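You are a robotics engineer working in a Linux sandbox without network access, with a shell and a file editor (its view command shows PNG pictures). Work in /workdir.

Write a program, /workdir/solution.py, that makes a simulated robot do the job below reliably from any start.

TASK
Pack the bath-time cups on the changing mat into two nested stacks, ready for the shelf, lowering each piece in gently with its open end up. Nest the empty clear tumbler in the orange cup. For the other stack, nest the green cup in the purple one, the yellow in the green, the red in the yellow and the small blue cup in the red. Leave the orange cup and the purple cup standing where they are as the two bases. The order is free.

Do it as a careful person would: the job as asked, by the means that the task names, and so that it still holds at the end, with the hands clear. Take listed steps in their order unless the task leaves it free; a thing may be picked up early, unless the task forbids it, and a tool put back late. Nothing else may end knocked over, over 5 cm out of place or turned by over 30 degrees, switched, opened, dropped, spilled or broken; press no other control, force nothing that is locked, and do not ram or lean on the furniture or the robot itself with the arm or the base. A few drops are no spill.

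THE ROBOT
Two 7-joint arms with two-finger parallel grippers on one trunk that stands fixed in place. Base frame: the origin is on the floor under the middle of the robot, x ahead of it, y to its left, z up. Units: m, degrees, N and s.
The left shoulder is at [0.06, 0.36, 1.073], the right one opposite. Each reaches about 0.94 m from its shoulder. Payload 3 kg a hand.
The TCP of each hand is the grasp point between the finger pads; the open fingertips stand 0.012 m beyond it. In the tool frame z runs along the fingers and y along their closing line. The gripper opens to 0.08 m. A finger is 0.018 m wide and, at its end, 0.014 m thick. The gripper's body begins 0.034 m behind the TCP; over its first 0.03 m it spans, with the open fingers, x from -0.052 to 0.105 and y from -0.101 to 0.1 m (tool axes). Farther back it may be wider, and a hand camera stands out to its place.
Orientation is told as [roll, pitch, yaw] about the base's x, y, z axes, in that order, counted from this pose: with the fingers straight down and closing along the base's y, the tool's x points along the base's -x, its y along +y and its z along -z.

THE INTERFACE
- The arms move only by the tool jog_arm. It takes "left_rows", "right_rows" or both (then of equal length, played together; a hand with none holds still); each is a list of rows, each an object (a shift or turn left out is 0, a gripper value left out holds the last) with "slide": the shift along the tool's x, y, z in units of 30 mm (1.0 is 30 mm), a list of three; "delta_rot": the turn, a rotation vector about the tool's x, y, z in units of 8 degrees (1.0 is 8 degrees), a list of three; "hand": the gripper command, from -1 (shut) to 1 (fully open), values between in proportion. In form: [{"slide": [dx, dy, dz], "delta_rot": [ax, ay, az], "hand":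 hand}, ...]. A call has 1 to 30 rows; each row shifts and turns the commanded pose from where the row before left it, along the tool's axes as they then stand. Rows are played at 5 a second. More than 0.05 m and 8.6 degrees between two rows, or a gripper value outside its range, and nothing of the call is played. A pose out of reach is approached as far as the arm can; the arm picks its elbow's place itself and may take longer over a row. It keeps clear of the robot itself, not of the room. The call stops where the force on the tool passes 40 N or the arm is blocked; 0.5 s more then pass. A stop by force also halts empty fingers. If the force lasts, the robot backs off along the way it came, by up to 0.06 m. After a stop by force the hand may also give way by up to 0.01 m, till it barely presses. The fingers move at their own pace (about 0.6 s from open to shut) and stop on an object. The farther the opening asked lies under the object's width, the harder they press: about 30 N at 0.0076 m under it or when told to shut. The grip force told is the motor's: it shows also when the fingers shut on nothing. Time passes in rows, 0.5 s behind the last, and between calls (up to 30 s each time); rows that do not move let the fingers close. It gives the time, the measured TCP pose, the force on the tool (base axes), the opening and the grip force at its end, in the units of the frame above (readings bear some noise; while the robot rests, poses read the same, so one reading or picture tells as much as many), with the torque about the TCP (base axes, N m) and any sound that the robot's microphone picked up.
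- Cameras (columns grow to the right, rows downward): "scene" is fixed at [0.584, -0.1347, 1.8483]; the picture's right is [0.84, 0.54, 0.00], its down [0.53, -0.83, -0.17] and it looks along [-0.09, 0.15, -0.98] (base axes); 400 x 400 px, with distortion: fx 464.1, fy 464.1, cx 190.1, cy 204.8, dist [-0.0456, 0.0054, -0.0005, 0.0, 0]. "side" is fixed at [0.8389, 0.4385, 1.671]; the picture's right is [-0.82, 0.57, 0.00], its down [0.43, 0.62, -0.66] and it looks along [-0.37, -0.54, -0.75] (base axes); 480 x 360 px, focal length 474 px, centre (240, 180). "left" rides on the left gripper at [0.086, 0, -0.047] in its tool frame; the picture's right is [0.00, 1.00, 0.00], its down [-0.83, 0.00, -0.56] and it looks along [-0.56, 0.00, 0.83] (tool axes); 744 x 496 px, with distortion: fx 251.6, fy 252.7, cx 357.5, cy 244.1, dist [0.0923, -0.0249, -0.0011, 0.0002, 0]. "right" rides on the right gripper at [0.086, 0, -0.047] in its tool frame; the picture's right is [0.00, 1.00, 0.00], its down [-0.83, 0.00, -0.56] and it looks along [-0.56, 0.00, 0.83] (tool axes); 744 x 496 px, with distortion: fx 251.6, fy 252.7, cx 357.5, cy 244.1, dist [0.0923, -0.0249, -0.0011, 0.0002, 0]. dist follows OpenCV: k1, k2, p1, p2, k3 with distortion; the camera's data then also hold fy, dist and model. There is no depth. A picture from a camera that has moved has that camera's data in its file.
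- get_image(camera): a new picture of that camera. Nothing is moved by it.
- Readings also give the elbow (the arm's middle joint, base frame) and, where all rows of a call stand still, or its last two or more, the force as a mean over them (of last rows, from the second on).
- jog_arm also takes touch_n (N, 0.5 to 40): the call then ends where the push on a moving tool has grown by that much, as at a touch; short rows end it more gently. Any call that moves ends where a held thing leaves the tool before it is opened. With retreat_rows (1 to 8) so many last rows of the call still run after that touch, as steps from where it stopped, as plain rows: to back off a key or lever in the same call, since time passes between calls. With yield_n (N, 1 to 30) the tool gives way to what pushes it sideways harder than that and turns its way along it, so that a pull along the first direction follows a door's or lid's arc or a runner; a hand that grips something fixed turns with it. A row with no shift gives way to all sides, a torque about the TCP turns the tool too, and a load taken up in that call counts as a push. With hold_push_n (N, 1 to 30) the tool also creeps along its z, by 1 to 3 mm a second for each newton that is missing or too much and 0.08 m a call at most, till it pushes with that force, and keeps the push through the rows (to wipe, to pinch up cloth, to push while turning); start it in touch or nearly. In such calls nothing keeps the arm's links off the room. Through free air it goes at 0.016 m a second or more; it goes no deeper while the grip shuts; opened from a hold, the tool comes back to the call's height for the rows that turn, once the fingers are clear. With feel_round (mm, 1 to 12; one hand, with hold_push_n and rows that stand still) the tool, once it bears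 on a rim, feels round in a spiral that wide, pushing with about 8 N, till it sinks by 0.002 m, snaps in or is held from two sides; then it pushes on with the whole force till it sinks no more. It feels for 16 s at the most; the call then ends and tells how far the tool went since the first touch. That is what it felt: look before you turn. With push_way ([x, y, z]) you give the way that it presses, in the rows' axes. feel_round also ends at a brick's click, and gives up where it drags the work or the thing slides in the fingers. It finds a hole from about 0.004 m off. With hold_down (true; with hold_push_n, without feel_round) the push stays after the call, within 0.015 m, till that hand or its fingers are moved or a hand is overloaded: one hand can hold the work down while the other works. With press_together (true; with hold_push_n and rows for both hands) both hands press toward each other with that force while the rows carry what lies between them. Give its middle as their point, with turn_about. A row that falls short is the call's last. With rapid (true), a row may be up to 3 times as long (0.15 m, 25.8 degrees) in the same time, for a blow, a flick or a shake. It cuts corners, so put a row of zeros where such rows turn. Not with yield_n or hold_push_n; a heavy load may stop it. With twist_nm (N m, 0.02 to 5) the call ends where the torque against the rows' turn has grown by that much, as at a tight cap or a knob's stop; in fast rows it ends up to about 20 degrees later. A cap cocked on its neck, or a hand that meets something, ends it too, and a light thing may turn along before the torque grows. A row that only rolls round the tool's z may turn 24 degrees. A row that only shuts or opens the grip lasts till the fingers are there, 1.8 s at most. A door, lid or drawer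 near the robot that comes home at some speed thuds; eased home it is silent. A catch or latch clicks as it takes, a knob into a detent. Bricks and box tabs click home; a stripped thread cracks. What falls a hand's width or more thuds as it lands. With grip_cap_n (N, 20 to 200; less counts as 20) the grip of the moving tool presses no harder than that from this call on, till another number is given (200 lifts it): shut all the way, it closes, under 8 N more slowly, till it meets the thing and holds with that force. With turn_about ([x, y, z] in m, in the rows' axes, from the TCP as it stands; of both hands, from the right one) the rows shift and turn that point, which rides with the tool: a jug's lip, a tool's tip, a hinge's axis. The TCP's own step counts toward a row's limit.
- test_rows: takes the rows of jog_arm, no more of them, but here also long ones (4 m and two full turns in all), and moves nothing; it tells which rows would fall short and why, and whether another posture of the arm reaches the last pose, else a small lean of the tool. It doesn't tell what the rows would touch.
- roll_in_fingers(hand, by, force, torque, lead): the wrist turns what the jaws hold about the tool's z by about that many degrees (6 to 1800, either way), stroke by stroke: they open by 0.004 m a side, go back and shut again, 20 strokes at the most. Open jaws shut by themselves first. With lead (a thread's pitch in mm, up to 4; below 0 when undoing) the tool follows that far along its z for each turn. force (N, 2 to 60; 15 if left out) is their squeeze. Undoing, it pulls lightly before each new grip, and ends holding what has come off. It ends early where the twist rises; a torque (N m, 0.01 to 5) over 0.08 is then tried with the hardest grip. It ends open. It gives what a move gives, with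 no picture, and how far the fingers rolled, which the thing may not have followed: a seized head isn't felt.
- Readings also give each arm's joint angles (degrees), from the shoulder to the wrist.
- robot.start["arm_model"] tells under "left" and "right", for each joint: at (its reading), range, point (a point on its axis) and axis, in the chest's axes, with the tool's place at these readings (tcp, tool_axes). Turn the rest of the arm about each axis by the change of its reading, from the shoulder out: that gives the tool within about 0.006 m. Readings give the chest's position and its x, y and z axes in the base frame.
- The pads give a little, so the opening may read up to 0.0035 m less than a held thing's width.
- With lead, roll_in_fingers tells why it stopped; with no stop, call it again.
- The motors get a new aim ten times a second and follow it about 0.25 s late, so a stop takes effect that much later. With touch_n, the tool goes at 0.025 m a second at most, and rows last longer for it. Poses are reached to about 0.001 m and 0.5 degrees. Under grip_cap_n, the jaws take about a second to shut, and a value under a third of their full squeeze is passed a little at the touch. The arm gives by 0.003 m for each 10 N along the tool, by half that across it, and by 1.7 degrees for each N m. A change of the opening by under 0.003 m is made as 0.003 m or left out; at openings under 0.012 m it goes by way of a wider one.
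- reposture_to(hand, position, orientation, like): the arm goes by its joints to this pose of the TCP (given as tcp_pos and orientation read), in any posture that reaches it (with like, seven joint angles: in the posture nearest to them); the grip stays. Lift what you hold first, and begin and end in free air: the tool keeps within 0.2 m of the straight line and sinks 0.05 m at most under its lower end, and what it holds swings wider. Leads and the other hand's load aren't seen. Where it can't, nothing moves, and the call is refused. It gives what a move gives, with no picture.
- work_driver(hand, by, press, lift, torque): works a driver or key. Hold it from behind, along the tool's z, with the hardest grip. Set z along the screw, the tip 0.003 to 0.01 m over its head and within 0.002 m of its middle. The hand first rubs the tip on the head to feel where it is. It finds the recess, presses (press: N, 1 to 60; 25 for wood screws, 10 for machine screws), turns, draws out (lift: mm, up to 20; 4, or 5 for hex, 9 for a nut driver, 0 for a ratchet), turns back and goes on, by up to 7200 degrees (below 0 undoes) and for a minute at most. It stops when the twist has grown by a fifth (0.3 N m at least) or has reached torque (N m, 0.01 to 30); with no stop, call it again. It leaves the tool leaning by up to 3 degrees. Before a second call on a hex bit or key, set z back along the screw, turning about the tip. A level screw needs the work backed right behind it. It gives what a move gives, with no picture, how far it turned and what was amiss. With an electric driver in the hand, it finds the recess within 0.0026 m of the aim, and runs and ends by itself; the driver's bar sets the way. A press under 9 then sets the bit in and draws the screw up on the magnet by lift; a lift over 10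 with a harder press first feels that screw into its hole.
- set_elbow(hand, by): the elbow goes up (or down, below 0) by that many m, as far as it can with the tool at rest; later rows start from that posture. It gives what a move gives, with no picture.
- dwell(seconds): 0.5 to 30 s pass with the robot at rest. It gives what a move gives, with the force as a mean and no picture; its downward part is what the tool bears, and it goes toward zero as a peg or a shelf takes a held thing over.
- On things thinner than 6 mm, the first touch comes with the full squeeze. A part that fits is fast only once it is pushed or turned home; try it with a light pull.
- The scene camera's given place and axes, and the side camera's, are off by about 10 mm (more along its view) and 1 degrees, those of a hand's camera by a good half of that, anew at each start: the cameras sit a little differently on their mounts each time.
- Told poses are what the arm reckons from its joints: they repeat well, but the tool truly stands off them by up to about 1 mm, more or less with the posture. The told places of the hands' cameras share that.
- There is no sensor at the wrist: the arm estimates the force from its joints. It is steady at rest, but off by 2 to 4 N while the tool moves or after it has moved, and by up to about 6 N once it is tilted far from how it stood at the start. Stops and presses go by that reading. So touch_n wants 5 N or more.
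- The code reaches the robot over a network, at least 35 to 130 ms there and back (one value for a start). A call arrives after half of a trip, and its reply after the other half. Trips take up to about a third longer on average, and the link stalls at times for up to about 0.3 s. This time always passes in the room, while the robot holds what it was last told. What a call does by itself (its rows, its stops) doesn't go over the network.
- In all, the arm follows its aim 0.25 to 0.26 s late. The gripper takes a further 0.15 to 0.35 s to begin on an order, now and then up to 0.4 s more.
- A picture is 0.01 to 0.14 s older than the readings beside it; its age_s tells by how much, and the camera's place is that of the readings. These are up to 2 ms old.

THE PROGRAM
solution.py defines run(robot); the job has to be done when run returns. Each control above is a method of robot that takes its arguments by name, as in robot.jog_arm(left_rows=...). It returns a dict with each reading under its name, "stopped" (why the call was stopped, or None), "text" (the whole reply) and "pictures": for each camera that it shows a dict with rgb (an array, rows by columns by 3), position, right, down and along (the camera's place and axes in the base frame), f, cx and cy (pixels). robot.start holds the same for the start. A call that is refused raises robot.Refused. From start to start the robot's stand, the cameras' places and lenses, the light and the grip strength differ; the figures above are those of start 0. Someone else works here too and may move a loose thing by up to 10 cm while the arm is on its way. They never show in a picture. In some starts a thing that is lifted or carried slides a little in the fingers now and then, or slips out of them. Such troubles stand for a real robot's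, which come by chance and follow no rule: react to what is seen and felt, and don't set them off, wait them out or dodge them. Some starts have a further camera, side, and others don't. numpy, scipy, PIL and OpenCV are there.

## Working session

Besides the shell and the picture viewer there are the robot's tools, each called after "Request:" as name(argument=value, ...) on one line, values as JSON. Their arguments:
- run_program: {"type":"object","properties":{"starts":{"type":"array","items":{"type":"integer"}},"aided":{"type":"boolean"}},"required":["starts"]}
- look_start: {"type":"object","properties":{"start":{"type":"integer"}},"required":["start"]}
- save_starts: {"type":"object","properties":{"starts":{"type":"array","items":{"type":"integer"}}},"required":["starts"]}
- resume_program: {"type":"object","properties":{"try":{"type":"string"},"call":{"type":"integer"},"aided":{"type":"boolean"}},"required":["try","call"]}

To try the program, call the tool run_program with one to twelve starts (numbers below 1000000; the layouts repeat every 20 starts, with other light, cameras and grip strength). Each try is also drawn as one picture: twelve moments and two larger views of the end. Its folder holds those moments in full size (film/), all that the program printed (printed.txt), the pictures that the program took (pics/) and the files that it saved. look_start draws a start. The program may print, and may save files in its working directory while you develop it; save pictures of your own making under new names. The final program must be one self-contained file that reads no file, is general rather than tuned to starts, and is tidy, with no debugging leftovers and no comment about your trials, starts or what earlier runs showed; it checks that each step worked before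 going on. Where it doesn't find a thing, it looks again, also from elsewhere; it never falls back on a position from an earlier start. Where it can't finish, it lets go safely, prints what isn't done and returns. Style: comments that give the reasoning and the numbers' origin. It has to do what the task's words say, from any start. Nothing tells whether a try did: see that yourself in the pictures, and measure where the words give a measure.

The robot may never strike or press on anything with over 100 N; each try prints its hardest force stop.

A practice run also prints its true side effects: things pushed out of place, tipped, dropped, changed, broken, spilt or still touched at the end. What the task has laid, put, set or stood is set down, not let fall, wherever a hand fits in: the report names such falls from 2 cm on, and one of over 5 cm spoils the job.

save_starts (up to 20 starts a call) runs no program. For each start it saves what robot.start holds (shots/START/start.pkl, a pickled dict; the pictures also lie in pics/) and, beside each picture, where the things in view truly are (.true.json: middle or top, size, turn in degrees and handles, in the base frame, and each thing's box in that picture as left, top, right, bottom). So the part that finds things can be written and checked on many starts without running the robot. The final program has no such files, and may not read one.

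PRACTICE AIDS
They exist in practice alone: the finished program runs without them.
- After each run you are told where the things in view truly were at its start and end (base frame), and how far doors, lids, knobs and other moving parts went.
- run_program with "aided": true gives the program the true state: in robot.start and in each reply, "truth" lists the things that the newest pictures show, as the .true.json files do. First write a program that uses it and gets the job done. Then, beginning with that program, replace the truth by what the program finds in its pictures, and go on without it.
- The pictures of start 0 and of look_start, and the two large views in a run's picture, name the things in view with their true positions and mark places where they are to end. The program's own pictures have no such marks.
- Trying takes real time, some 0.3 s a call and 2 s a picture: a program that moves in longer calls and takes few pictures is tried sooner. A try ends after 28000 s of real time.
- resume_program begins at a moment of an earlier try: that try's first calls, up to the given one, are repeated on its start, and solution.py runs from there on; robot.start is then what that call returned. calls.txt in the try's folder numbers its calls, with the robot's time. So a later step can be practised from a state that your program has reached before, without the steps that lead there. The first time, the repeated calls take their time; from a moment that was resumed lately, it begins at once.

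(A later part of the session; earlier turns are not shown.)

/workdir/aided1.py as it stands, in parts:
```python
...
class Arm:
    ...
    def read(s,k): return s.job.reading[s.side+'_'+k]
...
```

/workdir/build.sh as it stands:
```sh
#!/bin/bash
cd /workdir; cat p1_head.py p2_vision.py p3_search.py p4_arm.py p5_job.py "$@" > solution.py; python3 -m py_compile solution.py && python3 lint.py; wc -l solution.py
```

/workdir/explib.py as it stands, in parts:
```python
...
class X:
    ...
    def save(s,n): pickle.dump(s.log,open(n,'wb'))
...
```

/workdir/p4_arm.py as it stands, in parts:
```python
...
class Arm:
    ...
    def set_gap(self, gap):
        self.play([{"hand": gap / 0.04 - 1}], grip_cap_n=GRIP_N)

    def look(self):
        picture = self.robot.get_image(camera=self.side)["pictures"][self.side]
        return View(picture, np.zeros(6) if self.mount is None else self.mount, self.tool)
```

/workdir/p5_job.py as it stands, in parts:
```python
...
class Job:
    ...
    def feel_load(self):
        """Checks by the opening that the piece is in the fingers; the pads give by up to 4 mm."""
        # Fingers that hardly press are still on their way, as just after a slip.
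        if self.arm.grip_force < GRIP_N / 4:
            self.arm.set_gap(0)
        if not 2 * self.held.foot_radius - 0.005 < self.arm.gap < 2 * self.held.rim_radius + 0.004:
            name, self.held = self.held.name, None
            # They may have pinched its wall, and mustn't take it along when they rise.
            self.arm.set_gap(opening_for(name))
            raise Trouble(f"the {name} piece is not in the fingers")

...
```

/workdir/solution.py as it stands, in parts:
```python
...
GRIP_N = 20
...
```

Request:
run_program(starts=[200,201,202,211,204,205,214,207,208,217,209,213], aided=false)

```text
start 200: the program ran to its end; ended at 219 s after 195 calls; force stops 0; side effects: none; picture: runs/026_start200/film.png
truly, at the start (base frame, m): toothbrush glass middle [0.615, -0.148, 0.982], turned -45.0 degrees; stacking cup middle [0.742, 0.092, 0.949], turned -45.0 degrees; stacking cup middle [0.573, 0.064, 0.949], turned -45.0 degrees; stacking cup middle [0.658, 0.007, 0.949], turned -45.0 degrees; stacking cup middle [0.714, -0.078, 0.949], turned -45.0 degrees; stacking cup middle [0.509, -0.028, 0.949], turned -45.0 degrees; stacking cup middle [0.573, -0.078, 0.949], turned -45.0 degrees; changing mat middle [0.746, 0.1, 0.949], turned -42.0 degrees
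truly, at the end (base frame, m): toothbrush glass middle [0.743, 0.091, 0.986], turned -40.0 degrees; stacking cup middle [0.742, 0.092, 0.949], turned -45.0 degrees; stacking cup middle [0.658, 0.007, 0.959], turned -24.0 degrees; stacking cup middle [0.658, 0.007, 0.949], turned -45.0 degrees; stacking cup middle [0.658, 0.007, 0.969], turned -45.0 degrees; stacking cup middle [0.658, 0.007, 0.978], turned -45.0 degrees; stacking cup middle [0.658, 0.007, 0.988], turned -29.0 degrees; changing mat middle [0.746, 0.1, 0.949], turned -42.0 degrees
truly, parts that move: baby powder flip cap turns from 0 (shut) to 150 (open) degrees: -0 at the start, -0 to -0 on the way, -0 at the end; washing machine start button slides from 0 (shut) to 2 (open) mm: -0 at the start, -0 to -0 on the way, -0 at the end; cold water stop valve handle turns from 0 (shut) to 90 (open) degrees: 90 at the start, 90 to 90 on the way, 90 at the end; baby lotion flip cap turns from 0 (shut) to 150 (open) degrees: -0 at the start, -0 to -0 on the way, -0 at the end
the hand didn't arrive: stopped in row 4 (left hand): the held thing left the tool; the commanded pose is now the measured one
the tumbler piece is not in the fingers
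the hand didn't arrive: stopped in row 7 (left hand): the held thing left the tool; the commanded pose is now the measured one
the blue piece is not in the fingers
Both stacks are nested.

start 201: the program ran to its end; ended at 167 s after 135 calls; force stops 0; side effects: none; picture: runs/026_start201/film.png
truly, at the start (base frame, m): toothbrush glass middle [0.28, -0.49, 0.982], turned -90.0 degrees; stacking cup middle [0.54, -0.41, 0.949], turned -90.0 degrees; stacking cup middle [0.4, -0.31, 0.949], turned -90.0 degrees; stacking cup middle [0.42, -0.41, 0.949], turned -90.0 degrees; stacking cup middle [0.4, -0.51, 0.949], turned -90.0 degrees; stacking cup middle [0.29, -0.33, 0.949], turned -90.0 degrees; stacking cup middle [0.3, -0.41, 0.949], turned -90.0 degrees; water heater stop valve handle middle [0.603, -0.776, 1.231], turned to 90.0 degrees (shut 0.0, open 90.0); lid middle [0.54, -0.782, 0.983], turned -90.0 degrees; baby powder flip cap middle [0.669, -0.7, 1.014], turned to -0.0 degrees (shut 0.0, open 150.0); cold water stop valve handle middle [0.651, -0.776, 1.023], turned to 90.0 degrees (shut 0.0, open 90.0); barrier cream tub middle [0.54, -0.782, 0.94], turned -90.0 degrees; changing mat middle [0.548, -0.407, 0.949], turned -87.0 degrees; toothpaste dispenser tongue middle [0.892, -0.078, 1.206], slid to -0.0 (shut 0.0, open 0.016); baby powder bottle middle [0.67, -0.7, 0.954], turned -90.0 degrees; basin tap lever middle [0.754, 0.258, 1.071], turned to -0.0 degrees (shut 0.0, open 22.0)
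truly, at the end (base frame, m): toothbrush glass middle [0.541, -0.412, 0.986], turned -90.0 degrees; stacking cup middle [0.54, -0.41, 0.949], turned -90.0 degrees; stacking cup middle [0.421, -0.41, 0.959], turned -90.0 degrees; stacking cup middle [0.421, -0.41, 0.949], turned -90.0 degrees; stacking cup middle [0.421, -0.411, 0.969], turned -88.0 degrees; stacking cup middle [0.421, -0.411, 0.978], turned -90.0 degrees; stacking cup middle [0.421, -0.411, 0.988], turned -90.0 degrees; changing mat middle [0.548, -0.407, 0.949], turned -87.0 degrees; patterned hand towel middle [0.53, 0.649, 1.201], its own corners [[0.404, 0.651, 1.012], [0.661, 0.637, 1.016], [0.656, 0.644, 1.045], [0.405, 0.656, 1.049]], 5% lying open; lid middle [0.54, -0.782, 0.983], turned -90.0 degrees
truly, parts that move: water heater stop valve handle turns from 0 (shut) to 90 (open) degrees: 90 at the start, 90 to 90 on the way, 90 at the end; baby powder flip cap turns from 0 (shut) to 150 (open) degrees: -0 at the start, -0 to -0 on the way, -0 at the end; cold water stop valve handle turns from 0 (shut) to 90 (open) degrees: 90 at the start, 90 to 90 on the way, 90 at the end; toothpaste dispenser tongue slides from 0 (shut) to 16 (open) mm: -0 at the start, -0 to -0 on the way, -0 at the end; basin tap lever turns from 0 (shut) to 22 (open) degrees: -0 at the start, -0 to -0 on the way, -0 at the end; basin tap heat collar turns from -45 (shut) to 45 (open) degrees: 0 at the start, 0 to 0 on the way, 0 at the end
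Both stacks are nested.

start 202: the program ran to its end; ended at 165 s after 135 calls; force stops 0; side effects: none; picture: runs/026_start202/film.png
truly, at the start (base frame, m): toothbrush glass middle [0.58, -0.113, 0.982], turned -45.0 degrees; stacking cup middle [0.707, 0.127, 0.949], turned -45.0 degrees; stacking cup middle [0.537, 0.099, 0.949], turned -45.0 degrees; stacking cup middle [0.622, 0.042, 0.949], turned -45.0 degrees; stacking cup middle [0.679, -0.042, 0.949], turned -45.0 degrees; stacking cup middle [0.474, 0.007, 0.949], turned -45.0 degrees; stacking cup middle [0.537, -0.042, 0.949], turned -45.0 degrees; changing mat middle [0.711, 0.135, 0.949], turned -42.0 degrees; toothpaste dispenser tongue middle [0.721, 0.611, 1.206], slid to -0.0 (shut 0.0, open 0.016); face serum pump middle [0.655, 0.661, 1.083], slid to -0.0 (shut 0.0, open 0.014); wash corner light switch middle [0.629, -0.577, 1.12], turned to 7.0 degrees (shut -7.0, open 7.0); face serum bottle middle [0.655, 0.663, 1.015], turned -25.0 degrees
truly, at the end (base frame, m): toothbrush glass middle [0.709, 0.127, 0.986], turned -45.0 degrees; stacking cup middle [0.707, 0.127, 0.949], turned -45.0 degrees; stacking cup middle [0.622, 0.042, 0.959], turned -45.0 degrees; stacking cup middle [0.622, 0.042, 0.949], turned -45.0 degrees; stacking cup middle [0.622, 0.042, 0.968], turned -44.0 degrees; stacking cup middle [0.622, 0.042, 0.978], turned -45.0 degrees; stacking cup middle [0.623, 0.042, 0.988], turned -43.0 degrees; changing mat middle [0.711, 0.135, 0.949], turned -42.0 degrees; wash corner light switch middle [0.629, -0.577, 1.12], turned to 7.0 degrees (shut -7.0, open 7.0)
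truly, parts that move: toothpaste dispenser tongue slides from 0 (shut) to 16 (open) mm: -0 at the start, -0 to -0 on the way, -0 at the end; face serum pump slides from 0 (shut) to 14 (open) mm: -0 at the start, -0 to -0 on the way, -0 at the end; wash corner light switch turns from -7 (shut) to 7 (open) degrees: 7 at the start, 7 to 7 on the way, 7 at the end; baby powder flip cap turns from 0 (shut) to 150 (open) degrees: -0 at the start, -0 to -0 on the way, -0 at the end; cold water stop valve handle turns from 0 (shut) to 90 (open) degrees: 90 at the start, 90 to 90 on the way, 90 at the end; baby lotion flip cap turns from 0 (shut) to 150 (open) degrees: -0 at the start, -0 to -0 on the way, -0 at the end
Both stacks are nested.

start 211: the program ran to its end; ended at 161 s after 135 calls; force stops 0; side effects: none; picture: runs/026_start211/film.png
truly, at the start (base frame, m): toothbrush glass middle [0.63, -0.09, 0.982], turned -90.0 degrees; stacking cup middle [0.89, -0.01, 0.949], turned -90.0 degrees; stacking cup middle [0.75, 0.09, 0.949], turned -90.0 degrees; stacking cup middle [0.77, -0.01, 0.949], turned -90.0 degrees; stacking cup middle [0.75, -0.11, 0.949], turned -90.0 degrees; stacking cup middle [0.64, 0.07, 0.949], turned -90.0 degrees; stacking cup middle [0.65, -0.01, 0.949], turned -90.0 degrees; water heater stop valve handle middle [0.953, -0.377, 1.231], turned to 90.0 degrees (shut 0.0, open 90.0); lid middle [0.89, -0.382, 0.983], turned -90.0 degrees
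truly, at the end (base frame, m): toothbrush glass middle [0.892, -0.009, 0.986], turned -90.0 degrees; stacking cup middle [0.89, -0.01, 0.949], turned -90.0 degrees; stacking cup middle [0.77, -0.01, 0.959], turned -140.0 degrees; stacking cup middle [0.77, -0.01, 0.949], turned -90.0 degrees; stacking cup middle [0.77, -0.01, 0.969], turned -110.0 degrees; stacking cup middle [0.77, -0.01, 0.978], turned -81.0 degrees; stacking cup middle [0.77, -0.01, 0.988], turned -92.0 degrees; wash corner light switch middle [0.336, -0.453, 1.12], turned to 7.0 degrees (shut -7.0, open 7.0); laundry light switch middle [0.336, -0.489, 1.12], turned to 7.0 degrees (shut -7.0, open 7.0); changing mat middle [0.898, -0.007, 0.949], turned -87.0 degrees
truly, parts that move: water heater stop valve handle turns from 0 (shut) to 90 (open) degrees: 90 at the start, 90 to 90 on the way, 90 at the end; washing machine start button slides from 0 (shut) to 2 (open) mm: -0 at the start, -0 to -0 on the way, -0 at the end; baby powder flip cap turns from 0 (shut) to 150 (open) degrees: -0 at the start, -0 to -0 on the way, -0 at the end; cold water stop valve handle turns from 0 (shut) to 90 (open) degrees: 90 at the start, 90 to 90 on the way, 90 at the end; baby lotion flip cap turns from 0 (shut) to 150 (open) degrees: -0 at the start, -0 to -0 on the way, -0 at the end; wash corner light switch turns from -7 (shut) to 7 (open) degrees: 7 at the start, 7 to 7 on the way, 7 at the end; laundry light switch turns from -7 (shut) to 7 (open) degrees: 7 at the start, 7 to 7 on the way, 7 at the end
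Both stacks are nested.

start 204: the program ran to its end; ended at 162 s after 136 calls; force stops 0; side effects: none; picture: runs/026_start204/film.png
truly, at the start (base frame, m): toothbrush glass middle [0.28, -0.49, 0.982], turned -90.0 degrees; stacking cup middle [0.54, -0.41, 0.949], turned -90.0 degrees; stacking cup middle [0.4, -0.31, 0.949], turned -90.0 degrees; stacking cup middle [0.42, -0.41, 0.949], turned -90.0 degrees; stacking cup middle [0.4, -0.51, 0.949], turned -90.0 degrees; stacking cup middle [0.29, -0.33, 0.949], turned -90.0 degrees; stacking cup middle [0.3, -0.41, 0.949], turned -90.0 degrees; changing mat middle [0.548, -0.407, 0.949], turned -87.0 degrees; water heater stop valve handle middle [0.603, -0.776, 1.231], turned to 90.0 degrees (shut 0.0, open 90.0); baby powder flip cap middle [0.669, -0.7, 1.014], turned to -0.0 degrees (shut 0.0, open 150.0); lid middle [0.54, -0.782, 0.983], turned -90.0 degrees; cold water stop valve handle middle [0.651, -0.776, 1.023], turned to 90.0 degrees (shut 0.0, open 90.0); face serum pump middle [0.881, 0.004, 1.083], slid to -0.0 (shut 0.0, open 0.014); baby powder bottle middle [0.67, -0.7, 0.954], turned -90.0 degrees; barrier cream tub middle [0.54, -0.782, 0.94], turned -90.0 degrees; basin tap lever middle [0.754, 0.258, 1.071], turned to -0.0 degrees (shut 0.0, open 22.0)
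truly, at the end (base frame, m): toothbrush glass middle [0.543, -0.413, 0.986], turned -90.0 degrees; stacking cup middle [0.54, -0.41, 0.949], turned -90.0 degrees; stacking cup middle [0.42, -0.411, 0.959], turned -90.0 degrees; stacking cup middle [0.42, -0.411, 0.949], turned -90.0 degrees; stacking cup middle [0.421, -0.411, 0.968], turned -89.0 degrees; stacking cup middle [0.421, -0.411, 0.978], turned -94.0 degrees; stacking cup middle [0.421, -0.41, 0.988], turned -90.0 degrees; changing mat middle [0.548, -0.407, 0.949], turned -87.0 degrees; basin tap lever middle [0.754, 0.258, 1.071], turned to -0.0 degrees (shut 0.0, open 22.0); basin stopper middle [0.6, 0.283, 0.857], slid to 0.014 (shut 0.0, open 0.014); lid middle [0.54, -0.782, 0.983], turned -90.0 degrees; basin tap heat collar middle [0.765, 0.258, 1.047], turned to 0.0 degrees (shut -45.0, open 45.0)
truly, parts that move: water heater stop valve handle turns from 0 (shut) to 90 (open) degrees: 90 at the start, 90 to 90 on the way, 90 at the end; baby powder flip cap turns from 0 (shut) to 150 (open) degrees: -0 at the start, -0 to -0 on the way, -0 at the end; cold water stop valve handle turns from 0 (shut) to 90 (open) degrees: 90 at the start, 90 to 90 on the way, 90 at the end; face serum pump slides from 0 (shut) to 14 (open) mm: -0 at the start, -0 to -0 on the way, -0 at the end; basin tap lever turns from 0 (shut) to 22 (open) degrees: -0 at the start, -0 to -0 on the way, -0 at the end; basin tap heat collar turns from -45 (shut) to 45 (open) degrees: 0 at the start, 0 to 0 on the way, 0 at the end; basin stopper slides from 0 (shut) to 14 (open) mm: 14 at the start, 14 to 14 on the way, 14 at the end
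Both stacks are nested.

start 205: the program ran to its end; ended at 170 s after 135 calls; force stops 0; side effects: none; picture: runs/026_start205/film.png
truly, at the start (base frame, m): toothbrush glass middle [0.58, -0.113, 0.982], turned -45.0 degrees; stacking cup middle [0.707, 0.127, 0.949], turned -45.0 degrees; stacking cup middle [0.537, 0.099, 0.949], turned -45.0 degrees; stacking cup middle [0.622, 0.042, 0.949], turned -45.0 degrees; stacking cup middle [0.679, -0.042, 0.949], turned -45.0 degrees; stacking cup middle [0.474, 0.007, 0.949], turned -45.0 degrees; stacking cup middle [0.537, -0.042, 0.949], turned -45.0 degrees; changing mat middle [0.711, 0.135, 0.949], turned -42.0 degrees
truly, at the end (base frame, m): toothbrush glass middle [0.707, 0.126, 0.986], turned -44.0 degrees; stacking cup middle [0.707, 0.127, 0.949], turned -45.0 degrees; stacking cup middle [0.622, 0.042, 0.959], turned -45.0 degrees; stacking cup middle [0.622, 0.042, 0.949], turned -45.0 degrees; stacking cup middle [0.622, 0.042, 0.968], turned -45.0 degrees; stacking cup middle [0.622, 0.042, 0.978], turned -45.0 degrees; stacking cup middle [0.622, 0.042, 0.988], turned -44.0 degrees; changing mat middle [0.711, 0.135, 0.949], turned -42.0 degrees; wash corner light switch middle [0.629, -0.577, 1.12], turned to 7.0 degrees (shut -7.0, open 7.0); baby powder flip cap middle [1.004, 0.014, 1.014], turned to -0.0 degrees (shut 0.0, open 150.0)
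truly, parts that move: baby powder flip cap turns from 0 (shut) to 150 (open) degrees: -0 at the start, -0 to -0 on the way, -0 at the end; wash corner light switch turns from -7 (shut) to 7 (open) degrees: 7 at the start, 7 to 7 on the way, 7 at the end; cold water stop valve handle turns from 0 (shut) to 90 (open) degrees: 90 at the start, 90 to 90 on the way, 90 at the end; baby lotion flip cap turns from 0 (shut) to 150 (open) degrees: -0 at the start, -0 to -0 on the way, -0 at the end
Both stacks are nested.

start 214: the program ran to its end; ended at 191 s after 159 calls; force stops 0; side effects: none; picture: runs/026_start214/film.png
truly, at the start (base frame, m): toothbrush glass middle [0.63, -0.09, 0.982], turned -90.0 degrees; stacking cup middle [0.89, -0.01, 0.949], turned -90.0 degrees; stacking cup middle [0.75, 0.09, 0.949], turned -90.0 degrees; stacking cup middle [0.77, -0.01, 0.949], turned -90.0 degrees; stacking cup middle [0.75, -0.11, 0.949], turned -90.0 degrees; stacking cup middle [0.64, 0.07, 0.949], turned -90.0 degrees; stacking cup middle [0.65, -0.01, 0.949], turned -90.0 degrees; water heater stop valve handle middle [0.953, -0.377, 1.231], turned to 90.0 degrees (shut 0.0, open 90.0)
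truly, at the end (base frame, m): toothbrush glass middle [0.888, -0.009, 0.986], turned -126.0 degrees; stacking cup middle [0.89, -0.01, 0.949], turned -90.0 degrees; stacking cup middle [0.77, -0.01, 0.959], turned -141.0 degrees; stacking cup middle [0.77, -0.01, 0.949], turned -90.0 degrees; stacking cup middle [0.77, -0.01, 0.969], turned -110.0 degrees; stacking cup middle [0.77, -0.01, 0.978], turned -80.0 degrees; stacking cup middle [0.77, -0.01, 0.988], turned -93.0 degrees; wash corner light switch middle [0.336, -0.453, 1.12], turned to 7.0 degrees (shut -7.0, open 7.0); laundry light switch middle [0.336, -0.489, 1.12], turned to 7.0 degrees (shut -7.0, open 7.0); changing mat middle [0.898, -0.007, 0.949], turned -87.0 degrees
truly, parts that move: water heater stop valve handle turns from 0 (shut) to 90 (open) degrees: 90 at the start, 90 to 90 on the way, 90 at the end; washing machine start button slides from 0 (shut) to 2 (open) mm: -0 at the start, -0 to -0 on the way, -0 at the end; baby powder flip cap turns from 0 (shut) to 150 (open) degrees: -0 at the start, -0 to -0 on the way, -0 at the end; cold water stop valve handle turns from 0 (shut) to 90 (open) degrees: 90 at the start, 90 to 90 on the way, 90 at the end; baby lotion flip cap turns from 0 (shut) to 150 (open) degrees: -0 at the start, -0 to -0 on the way, -0 at the end; wash corner light switch turns from -7 (shut) to 7 (open) degrees: 7 at the start, 7 to 7 on the way, 7 at the end; laundry light switch turns from -7 (shut) to 7 (open) degrees: 7 at the start, 7 to 7 on the way, 7 at the end
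the tumbler piece is not in the fingers
Both stacks are nested.

start 207: the program ran to its end; ended at 177 s after 144 calls; force stops 0; side effects: none; picture: runs/026_start207/film.png
truly, at the start (base frame, m): toothbrush glass middle [0.28, -0.49, 0.982], turned -90.0 degrees; stacking cup middle [0.54, -0.41, 0.949], turned -90.0 degrees; stacking cup middle [0.4, -0.31, 0.949], turned -90.0 degrees; stacking cup middle [0.42, -0.41, 0.949], turned -90.0 degrees; stacking cup middle [0.4, -0.51, 0.949], turned -90.0 degrees; stacking cup middle [0.29, -0.33, 0.949], turned -90.0 degrees; stacking cup middle [0.3, -0.41, 0.949], turned -90.0 degrees; water heater stop valve handle middle [0.603, -0.776, 1.231], turned to 90.0 degrees (shut 0.0, open 90.0); toothpaste dispenser tongue middle [0.892, -0.078, 1.206], slid to -0.0 (shut 0.0, open 0.016); changing mat middle [0.548, -0.407, 0.949], turned -87.0 degrees; lid middle [0.54, -0.782, 0.983], turned -90.0 degrees
truly, at the end (base frame, m): toothbrush glass middle [0.54, -0.411, 0.986], turned -91.0 degrees; stacking cup middle [0.54, -0.41, 0.949], turned -90.0 degrees; stacking cup middle [0.42, -0.41, 0.959], turned -90.0 degrees; stacking cup middle [0.42, -0.41, 0.949], turned -90.0 degrees; stacking cup middle [0.42, -0.41, 0.968], turned -90.0 degrees; stacking cup middle [0.42, -0.41, 0.978], turned -90.0 degrees; stacking cup middle [0.419, -0.41, 0.988], turned -89.0 degrees; changing mat middle [0.548, -0.407, 0.949], turned -87.0 degrees; baby powder flip cap middle [0.669, -0.7, 1.014], turned to -0.0 degrees (shut 0.0, open 150.0); water heater stop valve handle middle [0.603, -0.776, 1.231], turned to 90.0 degrees (shut 0.0, open 90.0); lid middle [0.54, -0.782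, 0.983], turned -90.0 degrees; patterned hand towel middle [0.53, 0.65, 1.201], its own corners [[0.404, 0.651, 1.012], [0.661, 0.637, 1.016], [0.655, 0.644, 1.045], [0.405, 0.656, 1.049]], 5% lying open; baby powder bottle middle [0.67, -0.7, 0.954], turned -90.0 degrees
truly, parts that move: water heater stop valve handle turns from 0 (shut) to 90 (open) degrees: 90 at the start, 90 to 90 on the way, 90 at the end; toothpaste dispenser tongue slides from 0 (shut) to 16 (open) mm: -0 at the start, -0 to -0 on the way, -0 at the end; basin tap lever turns from 0 (shut) to 22 (open) degrees: -0 at the start, -0 to -0 on the way, -0 at the end; basin tap heat collar turns from -45 (shut) to 45 (open) degrees: 0 at the start, 0 to 0 on the way, 0 at the end; baby powder flip cap turns from 0 (shut) to 150 (open) degrees: -0 at the start, -0 to -0 on the way, -0 at the end; cold water stop valve handle turns from 0 (shut) to 90 (open) degrees: 90 at the start, 90 to 90 on the way, 90 at the end; baby lotion flip cap turns from 0 (shut) to 150 (open) degrees: -0 at the start, -0 to -0 on the way, -0 at the end
Both stacks are nested.

start 208: the program ran to its end; ended at 167 s after 140 calls; force stops 0; side effects: none; picture: runs/026_start208/film.png
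truly, at the start (base frame, m): toothbrush glass middle [0.58, -0.113, 0.982], turned -45.0 degrees; stacking cup middle [0.707, 0.128, 0.949], turned -45.0 degrees; stacking cup middle [0.537, 0.099, 0.949], turned -45.0 degrees; stacking cup middle [0.622, 0.043, 0.949], turned -45.0 degrees; stacking cup middle [0.679, -0.042, 0.949], turned -45.0 degrees; stacking cup middle [0.474, 0.007, 0.949], turned -45.0 degrees; stacking cup middle [0.537, -0.042, 0.949], turned -45.0 degrees; changing mat middle [0.711, 0.135, 0.949], turned -42.0 degrees
truly, at the end (base frame, m): toothbrush glass middle [0.708, 0.128, 0.986], turned -45.0 degrees; stacking cup middle [0.707, 0.128, 0.949], turned -45.0 degrees; stacking cup middle [0.623, 0.043, 0.959], turned -44.0 degrees; stacking cup middle [0.623, 0.043, 0.949], turned -45.0 degrees; stacking cup middle [0.623, 0.043, 0.968], turned -44.0 degrees; stacking cup middle [0.623, 0.043, 0.978], turned -45.0 degrees; stacking cup middle [0.623, 0.043, 0.988], turned -42.0 degrees; changing mat middle [0.711, 0.135, 0.949], turned -42.0 degrees; baby powder flip cap middle [1.004, 0.014, 1.014], turned to -0.0 degrees (shut 0.0, open 150.0); wash corner light switch middle [0.629, -0.577, 1.12], turned to 7.0 degrees (shut -7.0, open 7.0)
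truly, parts that move: baby powder flip cap turns from 0 (shut) to 150 (open) degrees: -0 at the start, -0 to -0 on the way, -0 at the end; cold water stop valve handle turns from 0 (shut) to 90 (open) degrees: 90 at the start, 90 to 90 on the way, 90 at the end; wash corner light switch turns from -7 (shut) to 7 (open) degrees: 7 at the start, 7 to 7 on the way, 7 at the end
Both stacks are nested.

start 217: the program ran to its end; ended at 161 s after 135 calls; force stops 0; side effects: none; picture: runs/026_start217/film.png
truly, at the start (base frame, m): toothbrush glass middle [0.63, -0.09, 0.982], turned -90.0 degrees; stacking cup middle [0.89, -0.01, 0.949], turned -90.0 degrees; stacking cup middle [0.75, 0.09, 0.949], turned -90.0 degrees; stacking cup middle [0.77, -0.01, 0.949], turned -90.0 degrees; stacking cup middle [0.75, -0.11, 0.949], turned -90.0 degrees; stacking cup middle [0.64, 0.07, 0.949], turned -90.0 degrees; stacking cup middle [0.65, -0.01, 0.949], turned -90.0 degrees; lid middle [0.89, -0.382, 0.983], turned -90.0 degrees; barrier cream tub middle [0.89, -0.382, 0.94], turned -90.0 degrees; washing machine start button middle [0.658, -0.328, 0.795], slid to -0.0 (shut 0.0, open 0.002)
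truly, at the end (base frame, m): toothbrush glass middle [0.891, -0.01, 0.986], turned -90.0 degrees; stacking cup middle [0.89, -0.01, 0.949], turned -90.0 degrees; stacking cup middle [0.77, -0.01, 0.959], turned -160.0 degrees; stacking cup middle [0.77, -0.01, 0.949], turned -90.0 degrees; stacking cup middle [0.771, -0.01, 0.968], turned -110.0 degrees; stacking cup middle [0.771, -0.01, 0.978], turned -140.0 degrees; stacking cup middle [0.771, -0.01, 0.988], turned -91.0 degrees; wash corner light switch middle [0.337, -0.453, 1.12], turned to 7.0 degrees (shut -7.0, open 7.0); laundry light switch middle [0.337, -0.489, 1.12], turned to 7.0 degrees (shut -7.0, open 7.0); changing mat middle [0.898, -0.007, 0.949], turned -87.0 degrees
truly, parts that move: washing machine start button slides from 0 (shut) to 2 (open) mm: -0 at the start, -0 to -0 on the way, -0 at the end; baby powder flip cap turns from 0 (shut) to 150 (open) degrees: -0 at the start, -0 to -0 on the way, -0 at the end; cold water stop valve handle turns from 0 (shut) to 90 (open) degrees: 90 at the start, 90 to 90 on the way, 90 at the end; water heater stop valve handle turns from 0 (shut) to 90 (open) degrees: 90 at the start, 90 to 90 on the way, 90 at the end; baby lotion flip cap turns from 0 (shut) to 150 (open) degrees: -0 at the start, -0 to -0 on the way, -0 at the end; wash corner light switch turns from -7 (shut) to 7 (open) degrees: 7 at the start, 7 to 7 on the way, 7 at the end; laundry light switch turns from -7 (shut) to 7 (open) degrees: 7 at the start, 7 to 7 on the way, 7 at the end
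Both stacks are nested.

start 209: the program ran to its end; ended at 169 s after 135 calls; force stops 0; side effects: none; picture: runs/026_start209/film.png
truly, at the start (base frame, m): toothbrush glass middle [0.615, -0.148, 0.982], turned -45.0 degrees; stacking cup middle [0.742, 0.092, 0.949], turned -45.0 degrees; stacking cup middle [0.573, 0.064, 0.949], turned -45.0 degrees; stacking cup middle [0.658, 0.007, 0.949], turned -45.0 degrees; stacking cup middle [0.714, -0.077, 0.949], turned -45.0 degrees; stacking cup middle [0.509, -0.028, 0.949], turned -45.0 degrees; stacking cup middle [0.573, -0.078, 0.949], turned -45.0 degrees; toothpaste dispenser tongue middle [0.756, 0.576, 1.206], slid to -0.0 (shut 0.0, open 0.016); face serum pump middle [0.69, 0.626, 1.083], slid to -0.0 (shut 0.0, open 0.014); changing mat middle [0.746, 0.1, 0.949], turned -42.0 degrees; face serum bottle middle [0.691, 0.627, 1.015], turned -25.0 degrees; washing machine cord middle [1.023, 0.435, 1.222]
truly, at the end (base frame, m): toothbrush glass middle [0.741, 0.094, 0.986], turned -44.0 degrees; stacking cup middle [0.742, 0.092, 0.949], turned -45.0 degrees; stacking cup middle [0.658, 0.007, 0.959], turned -56.0 degrees; stacking cup middle [0.658, 0.007, 0.949], turned -45.0 degrees; stacking cup middle [0.658, 0.007, 0.969], turned -42.0 degrees; stacking cup middle [0.658, 0.007, 0.978], turned -45.0 degrees; stacking cup middle [0.658, 0.007, 0.988], turned -43.0 degrees; changing mat middle [0.746, 0.1, 0.949], turned -42.0 degrees
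truly, parts that move: toothpaste dispenser tongue slides from 0 (shut) to 16 (open) mm: -0 at the start, -0 to -0 on the way, -0 at the end; face serum pump slides from 0 (shut) to 14 (open) mm: -0 at the start, -0 to -0 on the way, -0 at the end; baby powder flip cap turns from 0 (shut) to 150 (open) degrees: -0 at the start, -0 to -0 on the way, -0 at the end; cold water stop valve handle turns from 0 (shut) to 90 (open) degrees: 90 at the start, 90 to 90 on the way, 90 at the end; baby lotion flip cap turns from 0 (shut) to 150 (open) degrees: -0 at the start, -0 to -0 on the way, -0 at the end
Both stacks are nested.

start 213: the program ran to its end; ended at 159 s after 136 calls; force stops 0; side effects: none; picture: runs/026_start213/film.png
truly, at the start (base frame, m): toothbrush glass middle [0.28, -0.49, 0.982], turned -90.0 degrees; stacking cup middle [0.54, -0.41, 0.949], turned -90.0 degrees; stacking cup middle [0.4, -0.31, 0.949], turned -90.0 degrees; stacking cup middle [0.42, -0.41, 0.949], turned -90.0 degrees; stacking cup middle [0.4, -0.51, 0.949], turned -90.0 degrees; stacking cup middle [0.29, -0.33, 0.949], turned -90.0 degrees; stacking cup middle [0.3, -0.41, 0.949], turned -90.0 degrees; changing mat middle [0.548, -0.407, 0.949], turned -87.0 degrees; toothpaste dispenser tongue middle [0.892, -0.078, 1.206], slid to -0.0 (shut 0.0, open 0.016); face serum pump middle [0.881, 0.005, 1.083], slid to -0.0 (shut 0.0, open 0.014); basin tap lever middle [0.754, 0.258, 1.071], turned to -0.0 degrees (shut 0.0, open 22.0); toothpaste tube middle [0.905, -0.078, 1.333], turned -90.0 degrees; basin tap heat collar middle [0.765, 0.258, 1.047], turned to 0.0 degrees (shut -45.0, open 45.0); face serum bottle middle [0.882, 0.005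, 1.015], turned -70.0 degrees; baby powder flip cap middle [0.669, -0.7, 1.014], turned to -0.0 degrees (shut 0.0, open 150.0)
truly, at the end (base frame, m): toothbrush glass middle [0.541, -0.411, 0.986], turned -90.0 degrees; stacking cup middle [0.54, -0.41, 0.949], turned -90.0 degrees; stacking cup middle [0.42, -0.41, 0.959], turned -90.0 degrees; stacking cup middle [0.42, -0.41, 0.949], turned -90.0 degrees; stacking cup middle [0.42, -0.41, 0.969], turned -90.0 degrees; stacking cup middle [0.42, -0.41, 0.978], turned -91.0 degrees; stacking cup middle [0.42, -0.41, 0.988], turned -89.0 degrees; changing mat middle [0.548, -0.407, 0.949], turned -87.0 degrees; basin tap lever middle [0.754, 0.258, 1.071], turned to -0.0 degrees (shut 0.0, open 22.0); baby powder flip cap middle [0.669, -0.7, 1.014], turned to -0.0 degrees (shut 0.0, open 150.0); basin stopper middle [0.6, 0.283, 0.857], slid to 0.014 (shut 0.0, open 0.014); patterned hand towel middle [0.53, 0.65, 1.201], its own corners [[0.404, 0.651, 1.012], [0.661, 0.637, 1.016], [0.655, 0.644, 1.045], [0.405, 0.656, 1.049]], 5% lying open; basin tap heat collar middle [0.765, 0.258, 1.047], turned to 0.0 degrees (shut -45.0, open 45.0); lid middle [0.54, -0.782, 0.983], turned -90.0 degrees
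truly, parts that move: toothpaste dispenser tongue slides from 0 (shut) to 16 (open) mm: -0 at the start, -0 to -0 on the way, -0 at the end; face serum pump slides from 0 (shut) to 14 (open) mm: -0 at the start, -0 to -0 on the way, -0 at the end; basin tap lever turns from 0 (shut) to 22 (open) degrees: -0 at the start, -0 to -0 on the way, -0 at the end; basin tap heat collar turns from -45 (shut) to 45 (open) degrees: 0 at the start, 0 to 0 on the way, 0 at the end; baby powder flip cap turns from 0 (shut) to 150 (open) degrees: -0 at the start, -0 to -0 on the way, -0 at the end; basin stopper slides from 0 (shut) to 14 (open) mm: 14 at the start, 14 to 14 on the way, 14 at the end; washing machine start button slides from 0 (shut) to 2 (open) mm: -0 at the start, -0 to -0 on the way, -0 at the end; cold water stop valve handle turns from 0 (shut) to 90 (open) degrees: 90 at the start, 90 to 90 on the way, 90 at the end
Both stacks are nested.
```

View /workdir/runs/026_start200/film.png

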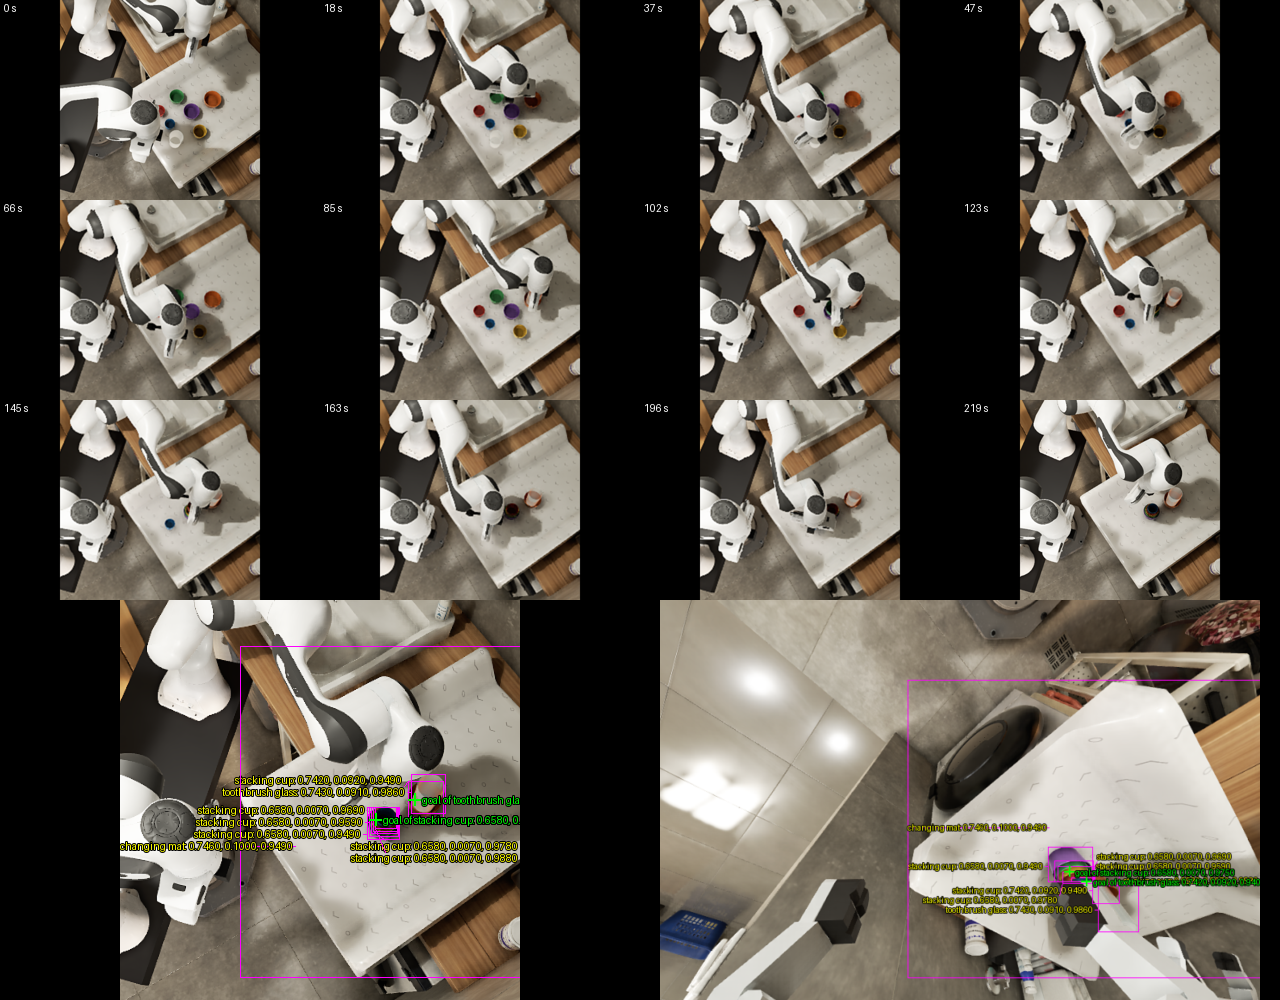

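View /workdir/runs/026_start214/film.png

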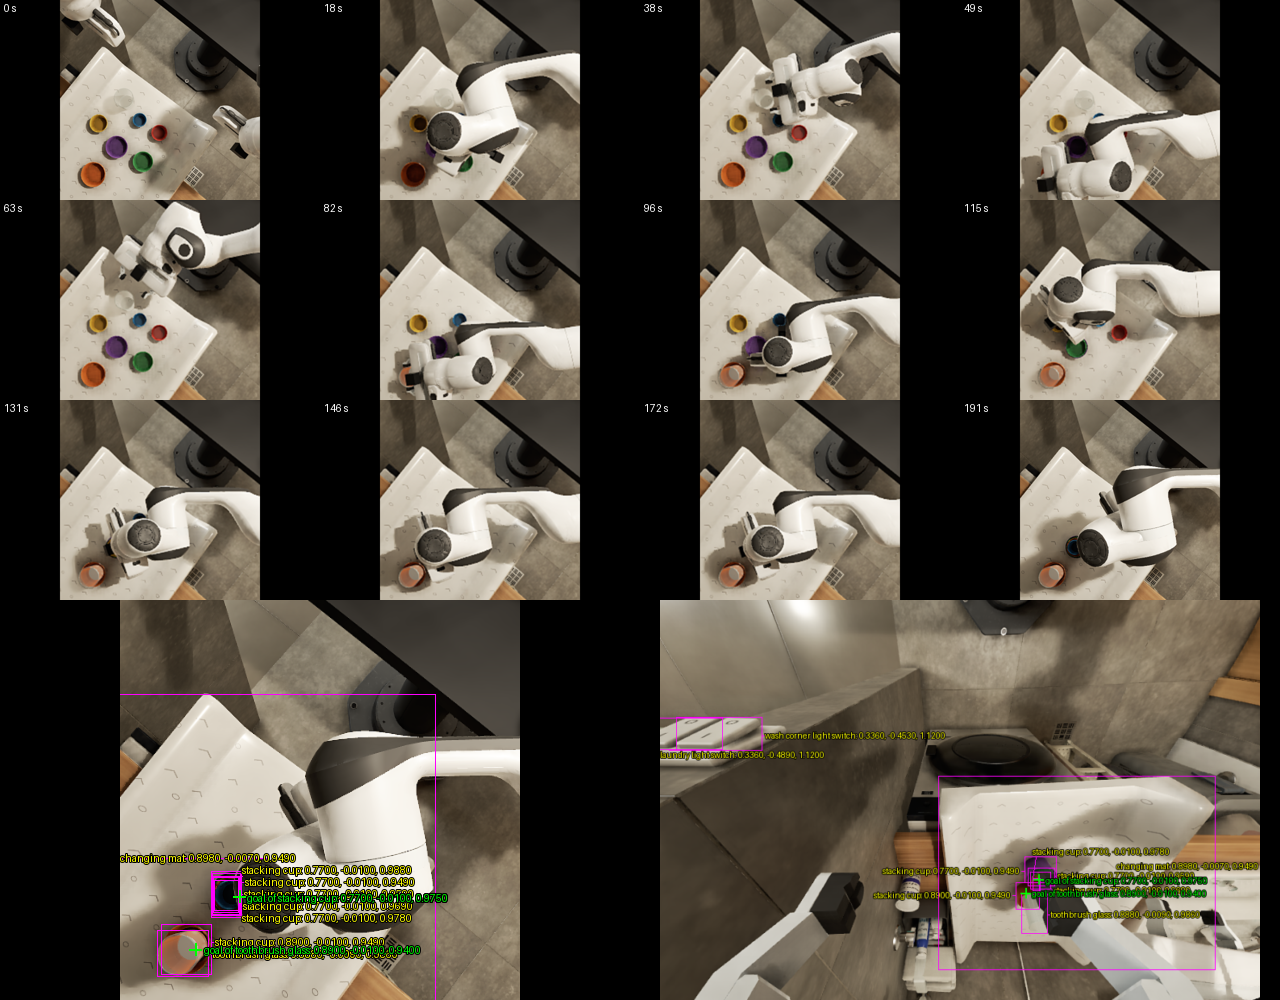

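```bash
cd /workdir && md5sum solution.py runs/026_start213/solution.py && sed -n 1,60p runs/026_start214/calls.txt | cut -c1-190; ls runs/026_start214/pics | head -30
```

```text
a02e6268b5210451a7c9ccee14b21f61  solution.py
a02e6268b5210451a7c9ccee14b21f61  runs/026_start213/solution.py
1 4.5 s jog_arm
2 11.1 s jog_arm
3 13.5 s jog_arm
4 14.3 s jog_arm
5 14.4 s test_rows
6 17.8 s jog_arm
7 17.9 s get_image
8 18.0 s test_rows
9 20.6 s jog_arm
10 20.8 s get_image
11 20.9 s test_rows
12 23.9 s jog_arm
13 24.0 s get_image
14 24.1 s test_rows
15 26.7 s jog_arm
16 26.8 s get_image
17 31.1 s test_rows
18 31.2 s test_rows
19 34.6 s jog_arm
20 35.4 s jog_arm
21 35.5 s get_image
22 37.7 s jog_arm
23 37.8 s get_image
24 40.7 s jog_arm
25 40.8 s get_image
26 42.7 s jog_arm
27 43.9 s jog_arm
28 44.3 s jog_arm
29 44.5 s get_image
30 45.0 s test_rows
31 49.0 s jog_arm
32 50.4 s jog_arm
33 51.4 s jog_arm
34 52.2 s jog_arm
35 52.3 s test_rows
36 55.5 s jog_arm
37 55.6 s get_image
38 55.8 s test_rows
39 58.4 s jog_arm
40 58.5 s get_image
41 60.1 s test_rows
42 60.2 s test_rows
43 62.8 s jog_arm
44 63.6 s jog_arm
45 63.7 s get_image
46 65.8 s jog_arm
47 65.9 s get_image
48 68.9 s jog_arm
49 69.0 s get_image
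50 71.1 s jog_arm
51 72.3 s jog_arm
52 72.4 s get_image
53 72.9 s test_rows
54 76.9 s jog_arm
55 77.0 s get_image
56 78.4 s jog_arm
57 82.4 s jog_arm
58 82.5 s get_image
59 84.1 s jog_arm
60 86.0 s jog_arm
000_left.json
000_left.png
000_right.json
000_right.png
000_scene.json
000_scene.png
000_side.json
000_side.png
009_left.json
009_left.png
012_left.json
012_left.png
016_left.json
016_left.png
019_left.json
019_left.png
025_left.json
025_left.png
028_left.json
028_left.png
030_left.json
030_left.png
035_left.json
035_left.png
045_left.json
045_left.png
048_left.json
048_left.png
054_left.json
054_left.png
```

```bash
cd /workdir && python3 - <<'EOF'
from PIL import Image
ims=[Image.open(f'runs/026_start214/pics/{n}_left.png').convert('RGB') for n in ('030','035')]
w,h=ims[0].size
m=Image.new('RGB',(2*w,h))
for i,im in enumerate(ims): m.paste(im,(i*w,0))
m.save('view/214_lift.png')
EOF
```

```text
(no output)
```

View /workdir/view/214_lift.png

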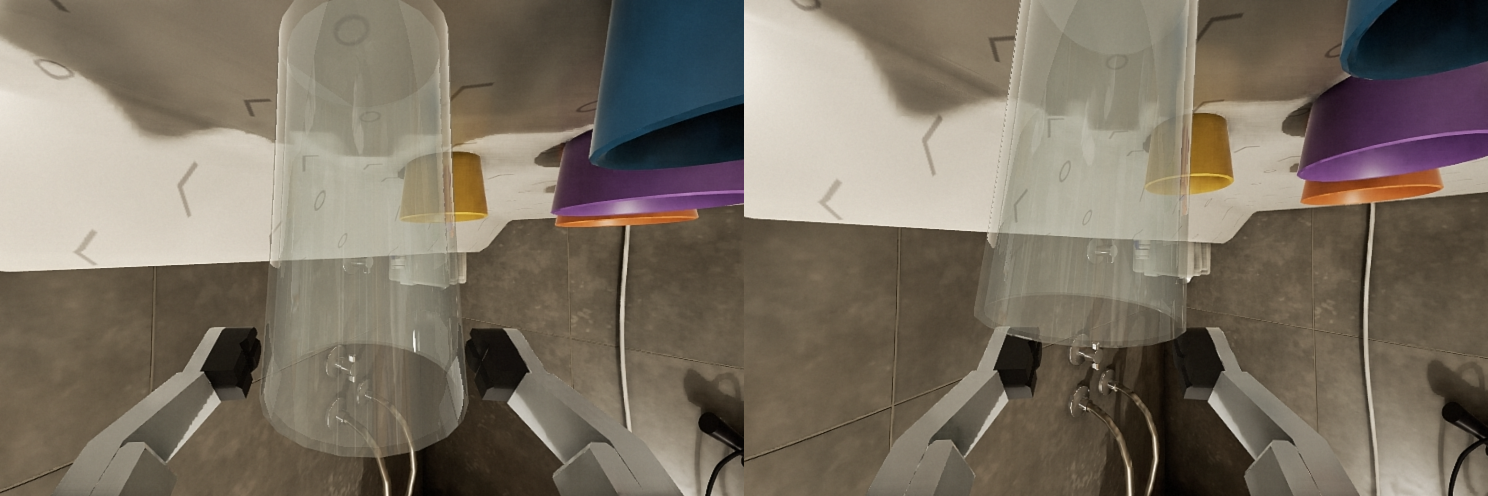

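```bash
cd /workdir && cp solution.py final_026.py && python3 - <<'EOF'
def edit(path, pairs):
    s = open(path).read()
    for old, new in pairs:
        assert s.count(old) == 1, (s.count(old), old)
        s = s.replace(old, new)
    open(path, 'w').write(s)

edit('p4_arm.py', [('''    def look(self):
''', '''    def wait(self, seconds):
        self.reading = self.robot.dwell(seconds=seconds)

    def look(self):
''')])
edit('p5_job.py', [('''        # Fingers that hardly press are still on their way, as just after a slip.
        if self.arm.grip_force < GRIP_N / 4:
            self.arm.set_gap(0)
''', '''        # Fingers that hardly press are still on their way, as just after a slip; they take 1.8 s at most.
        if self.arm.grip_force < GRIP_N / 4:
            self.arm.set_gap(0)
            self.arm.wait(1.8)
''')])
EOF
./build.sh; diff final_026.py solution.py; md5sum solution.py
```

```text
1369 solution.py
789a790,792
>     def wait(self, seconds):
>         self.reading = self.robot.dwell(seconds=seconds)
> 
1153c1156
<         # Fingers that hardly press are still on their way, as just after a slip.
---
>         # Fingers that hardly press are still on their way, as just after a slip; they take 1.8 s at most.
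1155a1159
>             self.arm.wait(1.8)
037c0c5bab63ceca1831257f5ace43d4  solution.py
```

Request:
run_program(starts=[214,200], aided=false)

```text
start 214: the program ran to its end; ended at 163 s after 136 calls; force stops 0; side effects: none; picture: runs/027_start214/film.png
truly, at the start (base frame, m): toothbrush glass middle [0.63, -0.09, 0.982], turned -90.0 degrees; stacking cup middle [0.89, -0.01, 0.949], turned -90.0 degrees; stacking cup middle [0.75, 0.09, 0.949], turned -90.0 degrees; stacking cup middle [0.77, -0.01, 0.949], turned -90.0 degrees; stacking cup middle [0.75, -0.11, 0.949], turned -90.0 degrees; stacking cup middle [0.64, 0.07, 0.949], turned -90.0 degrees; stacking cup middle [0.65, -0.01, 0.949], turned -90.0 degrees; water heater stop valve handle middle [0.953, -0.377, 1.231], turned to 90.0 degrees (shut 0.0, open 90.0)
truly, at the end (base frame, m): toothbrush glass middle [0.892, -0.012, 0.986], turned -90.0 degrees; stacking cup middle [0.89, -0.01, 0.949], turned -90.0 degrees; stacking cup middle [0.77, -0.01, 0.959], turned -140.0 degrees; stacking cup middle [0.77, -0.01, 0.949], turned -90.0 degrees; stacking cup middle [0.77, -0.01, 0.969], turned -110.0 degrees; stacking cup middle [0.77, -0.01, 0.978], turned -77.0 degrees; stacking cup middle [0.77, -0.01, 0.988], turned -91.0 degrees; wash corner light switch middle [0.336, -0.453, 1.12], turned to 7.0 degrees (shut -7.0, open 7.0); laundry light switch middle [0.336, -0.489, 1.12], turned to 7.0 degrees (shut -7.0, open 7.0); changing mat middle [0.898, -0.007, 0.949], turned -87.0 degrees
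truly, parts that move: water heater stop valve handle turns from 0 (shut) to 90 (open) degrees: 90 at the start, 90 to 90 on the way, 90 at the end; washing machine start button slides from 0 (shut) to 2 (open) mm: -0 at the start, -0 to -0 on the way, -0 at the end; baby powder flip cap turns from 0 (shut) to 150 (open) degrees: -0 at the start, -0 to -0 on the way, -0 at the end; cold water stop valve handle turns from 0 (shut) to 90 (open) degrees: 90 at the start, 90 to 90 on the way, 90 at the end; baby lotion flip cap turns from 0 (shut) to 150 (open) degrees: -0 at the start, -0 to -0 on the way, -0 at the end; wash corner light switch turns from -7 (shut) to 7 (open) degrees: 7 at the start, 7 to 7 on the way, 7 at the end; laundry light switch turns from -7 (shut) to 7 (open) degrees: 7 at the start, 7 to 7 on the way, 7 at the end
Both stacks are nested.

start 200: the program ran to its end; ended at 157 s after 136 calls; force stops 0; side effects: none; picture: runs/027_start200/film.png
truly, at the start (base frame, m): toothbrush glass middle [0.615, -0.148, 0.982], turned -45.0 degrees; stacking cup middle [0.742, 0.092, 0.949], turned -45.0 degrees; stacking cup middle [0.573, 0.064, 0.949], turned -45.0 degrees; stacking cup middle [0.658, 0.007, 0.949], turned -45.0 degrees; stacking cup middle [0.714, -0.078, 0.949], turned -45.0 degrees; stacking cup middle [0.509, -0.028, 0.949], turned -45.0 degrees; stacking cup middle [0.573, -0.078, 0.949], turned -45.0 degrees; changing mat middle [0.746, 0.1, 0.949], turned -42.0 degrees
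truly, at the end (base frame, m): toothbrush glass middle [0.744, 0.092, 0.986], turned -44.0 degrees; stacking cup middle [0.742, 0.092, 0.949], turned -45.0 degrees; stacking cup middle [0.658, 0.007, 0.959], turned -55.0 degrees; stacking cup middle [0.658, 0.007, 0.949], turned -45.0 degrees; stacking cup middle [0.658, 0.007, 0.968], turned -45.0 degrees; stacking cup middle [0.659, 0.006, 0.978], turned -45.0 degrees; stacking cup middle [0.659, 0.006, 0.988], turned -44.0 degrees; changing mat middle [0.746, 0.1, 0.949], turned -42.0 degrees
truly, parts that move: baby powder flip cap turns from 0 (shut) to 150 (open) degrees: -0 at the start, -0 to -0 on the way, -0 at the end; washing machine start button slides from 0 (shut) to 2 (open) mm: -0 at the start, -0 to -0 on the way, -0 at the end; cold water stop valve handle turns from 0 (shut) to 90 (open) degrees: 90 at the start, 90 to 90 on the way, 90 at the end; baby lotion flip cap turns from 0 (shut) to 150 (open) degrees: -0 at the start, -0 to -0 on the way, -0 at the end
Both stacks are nested.
```

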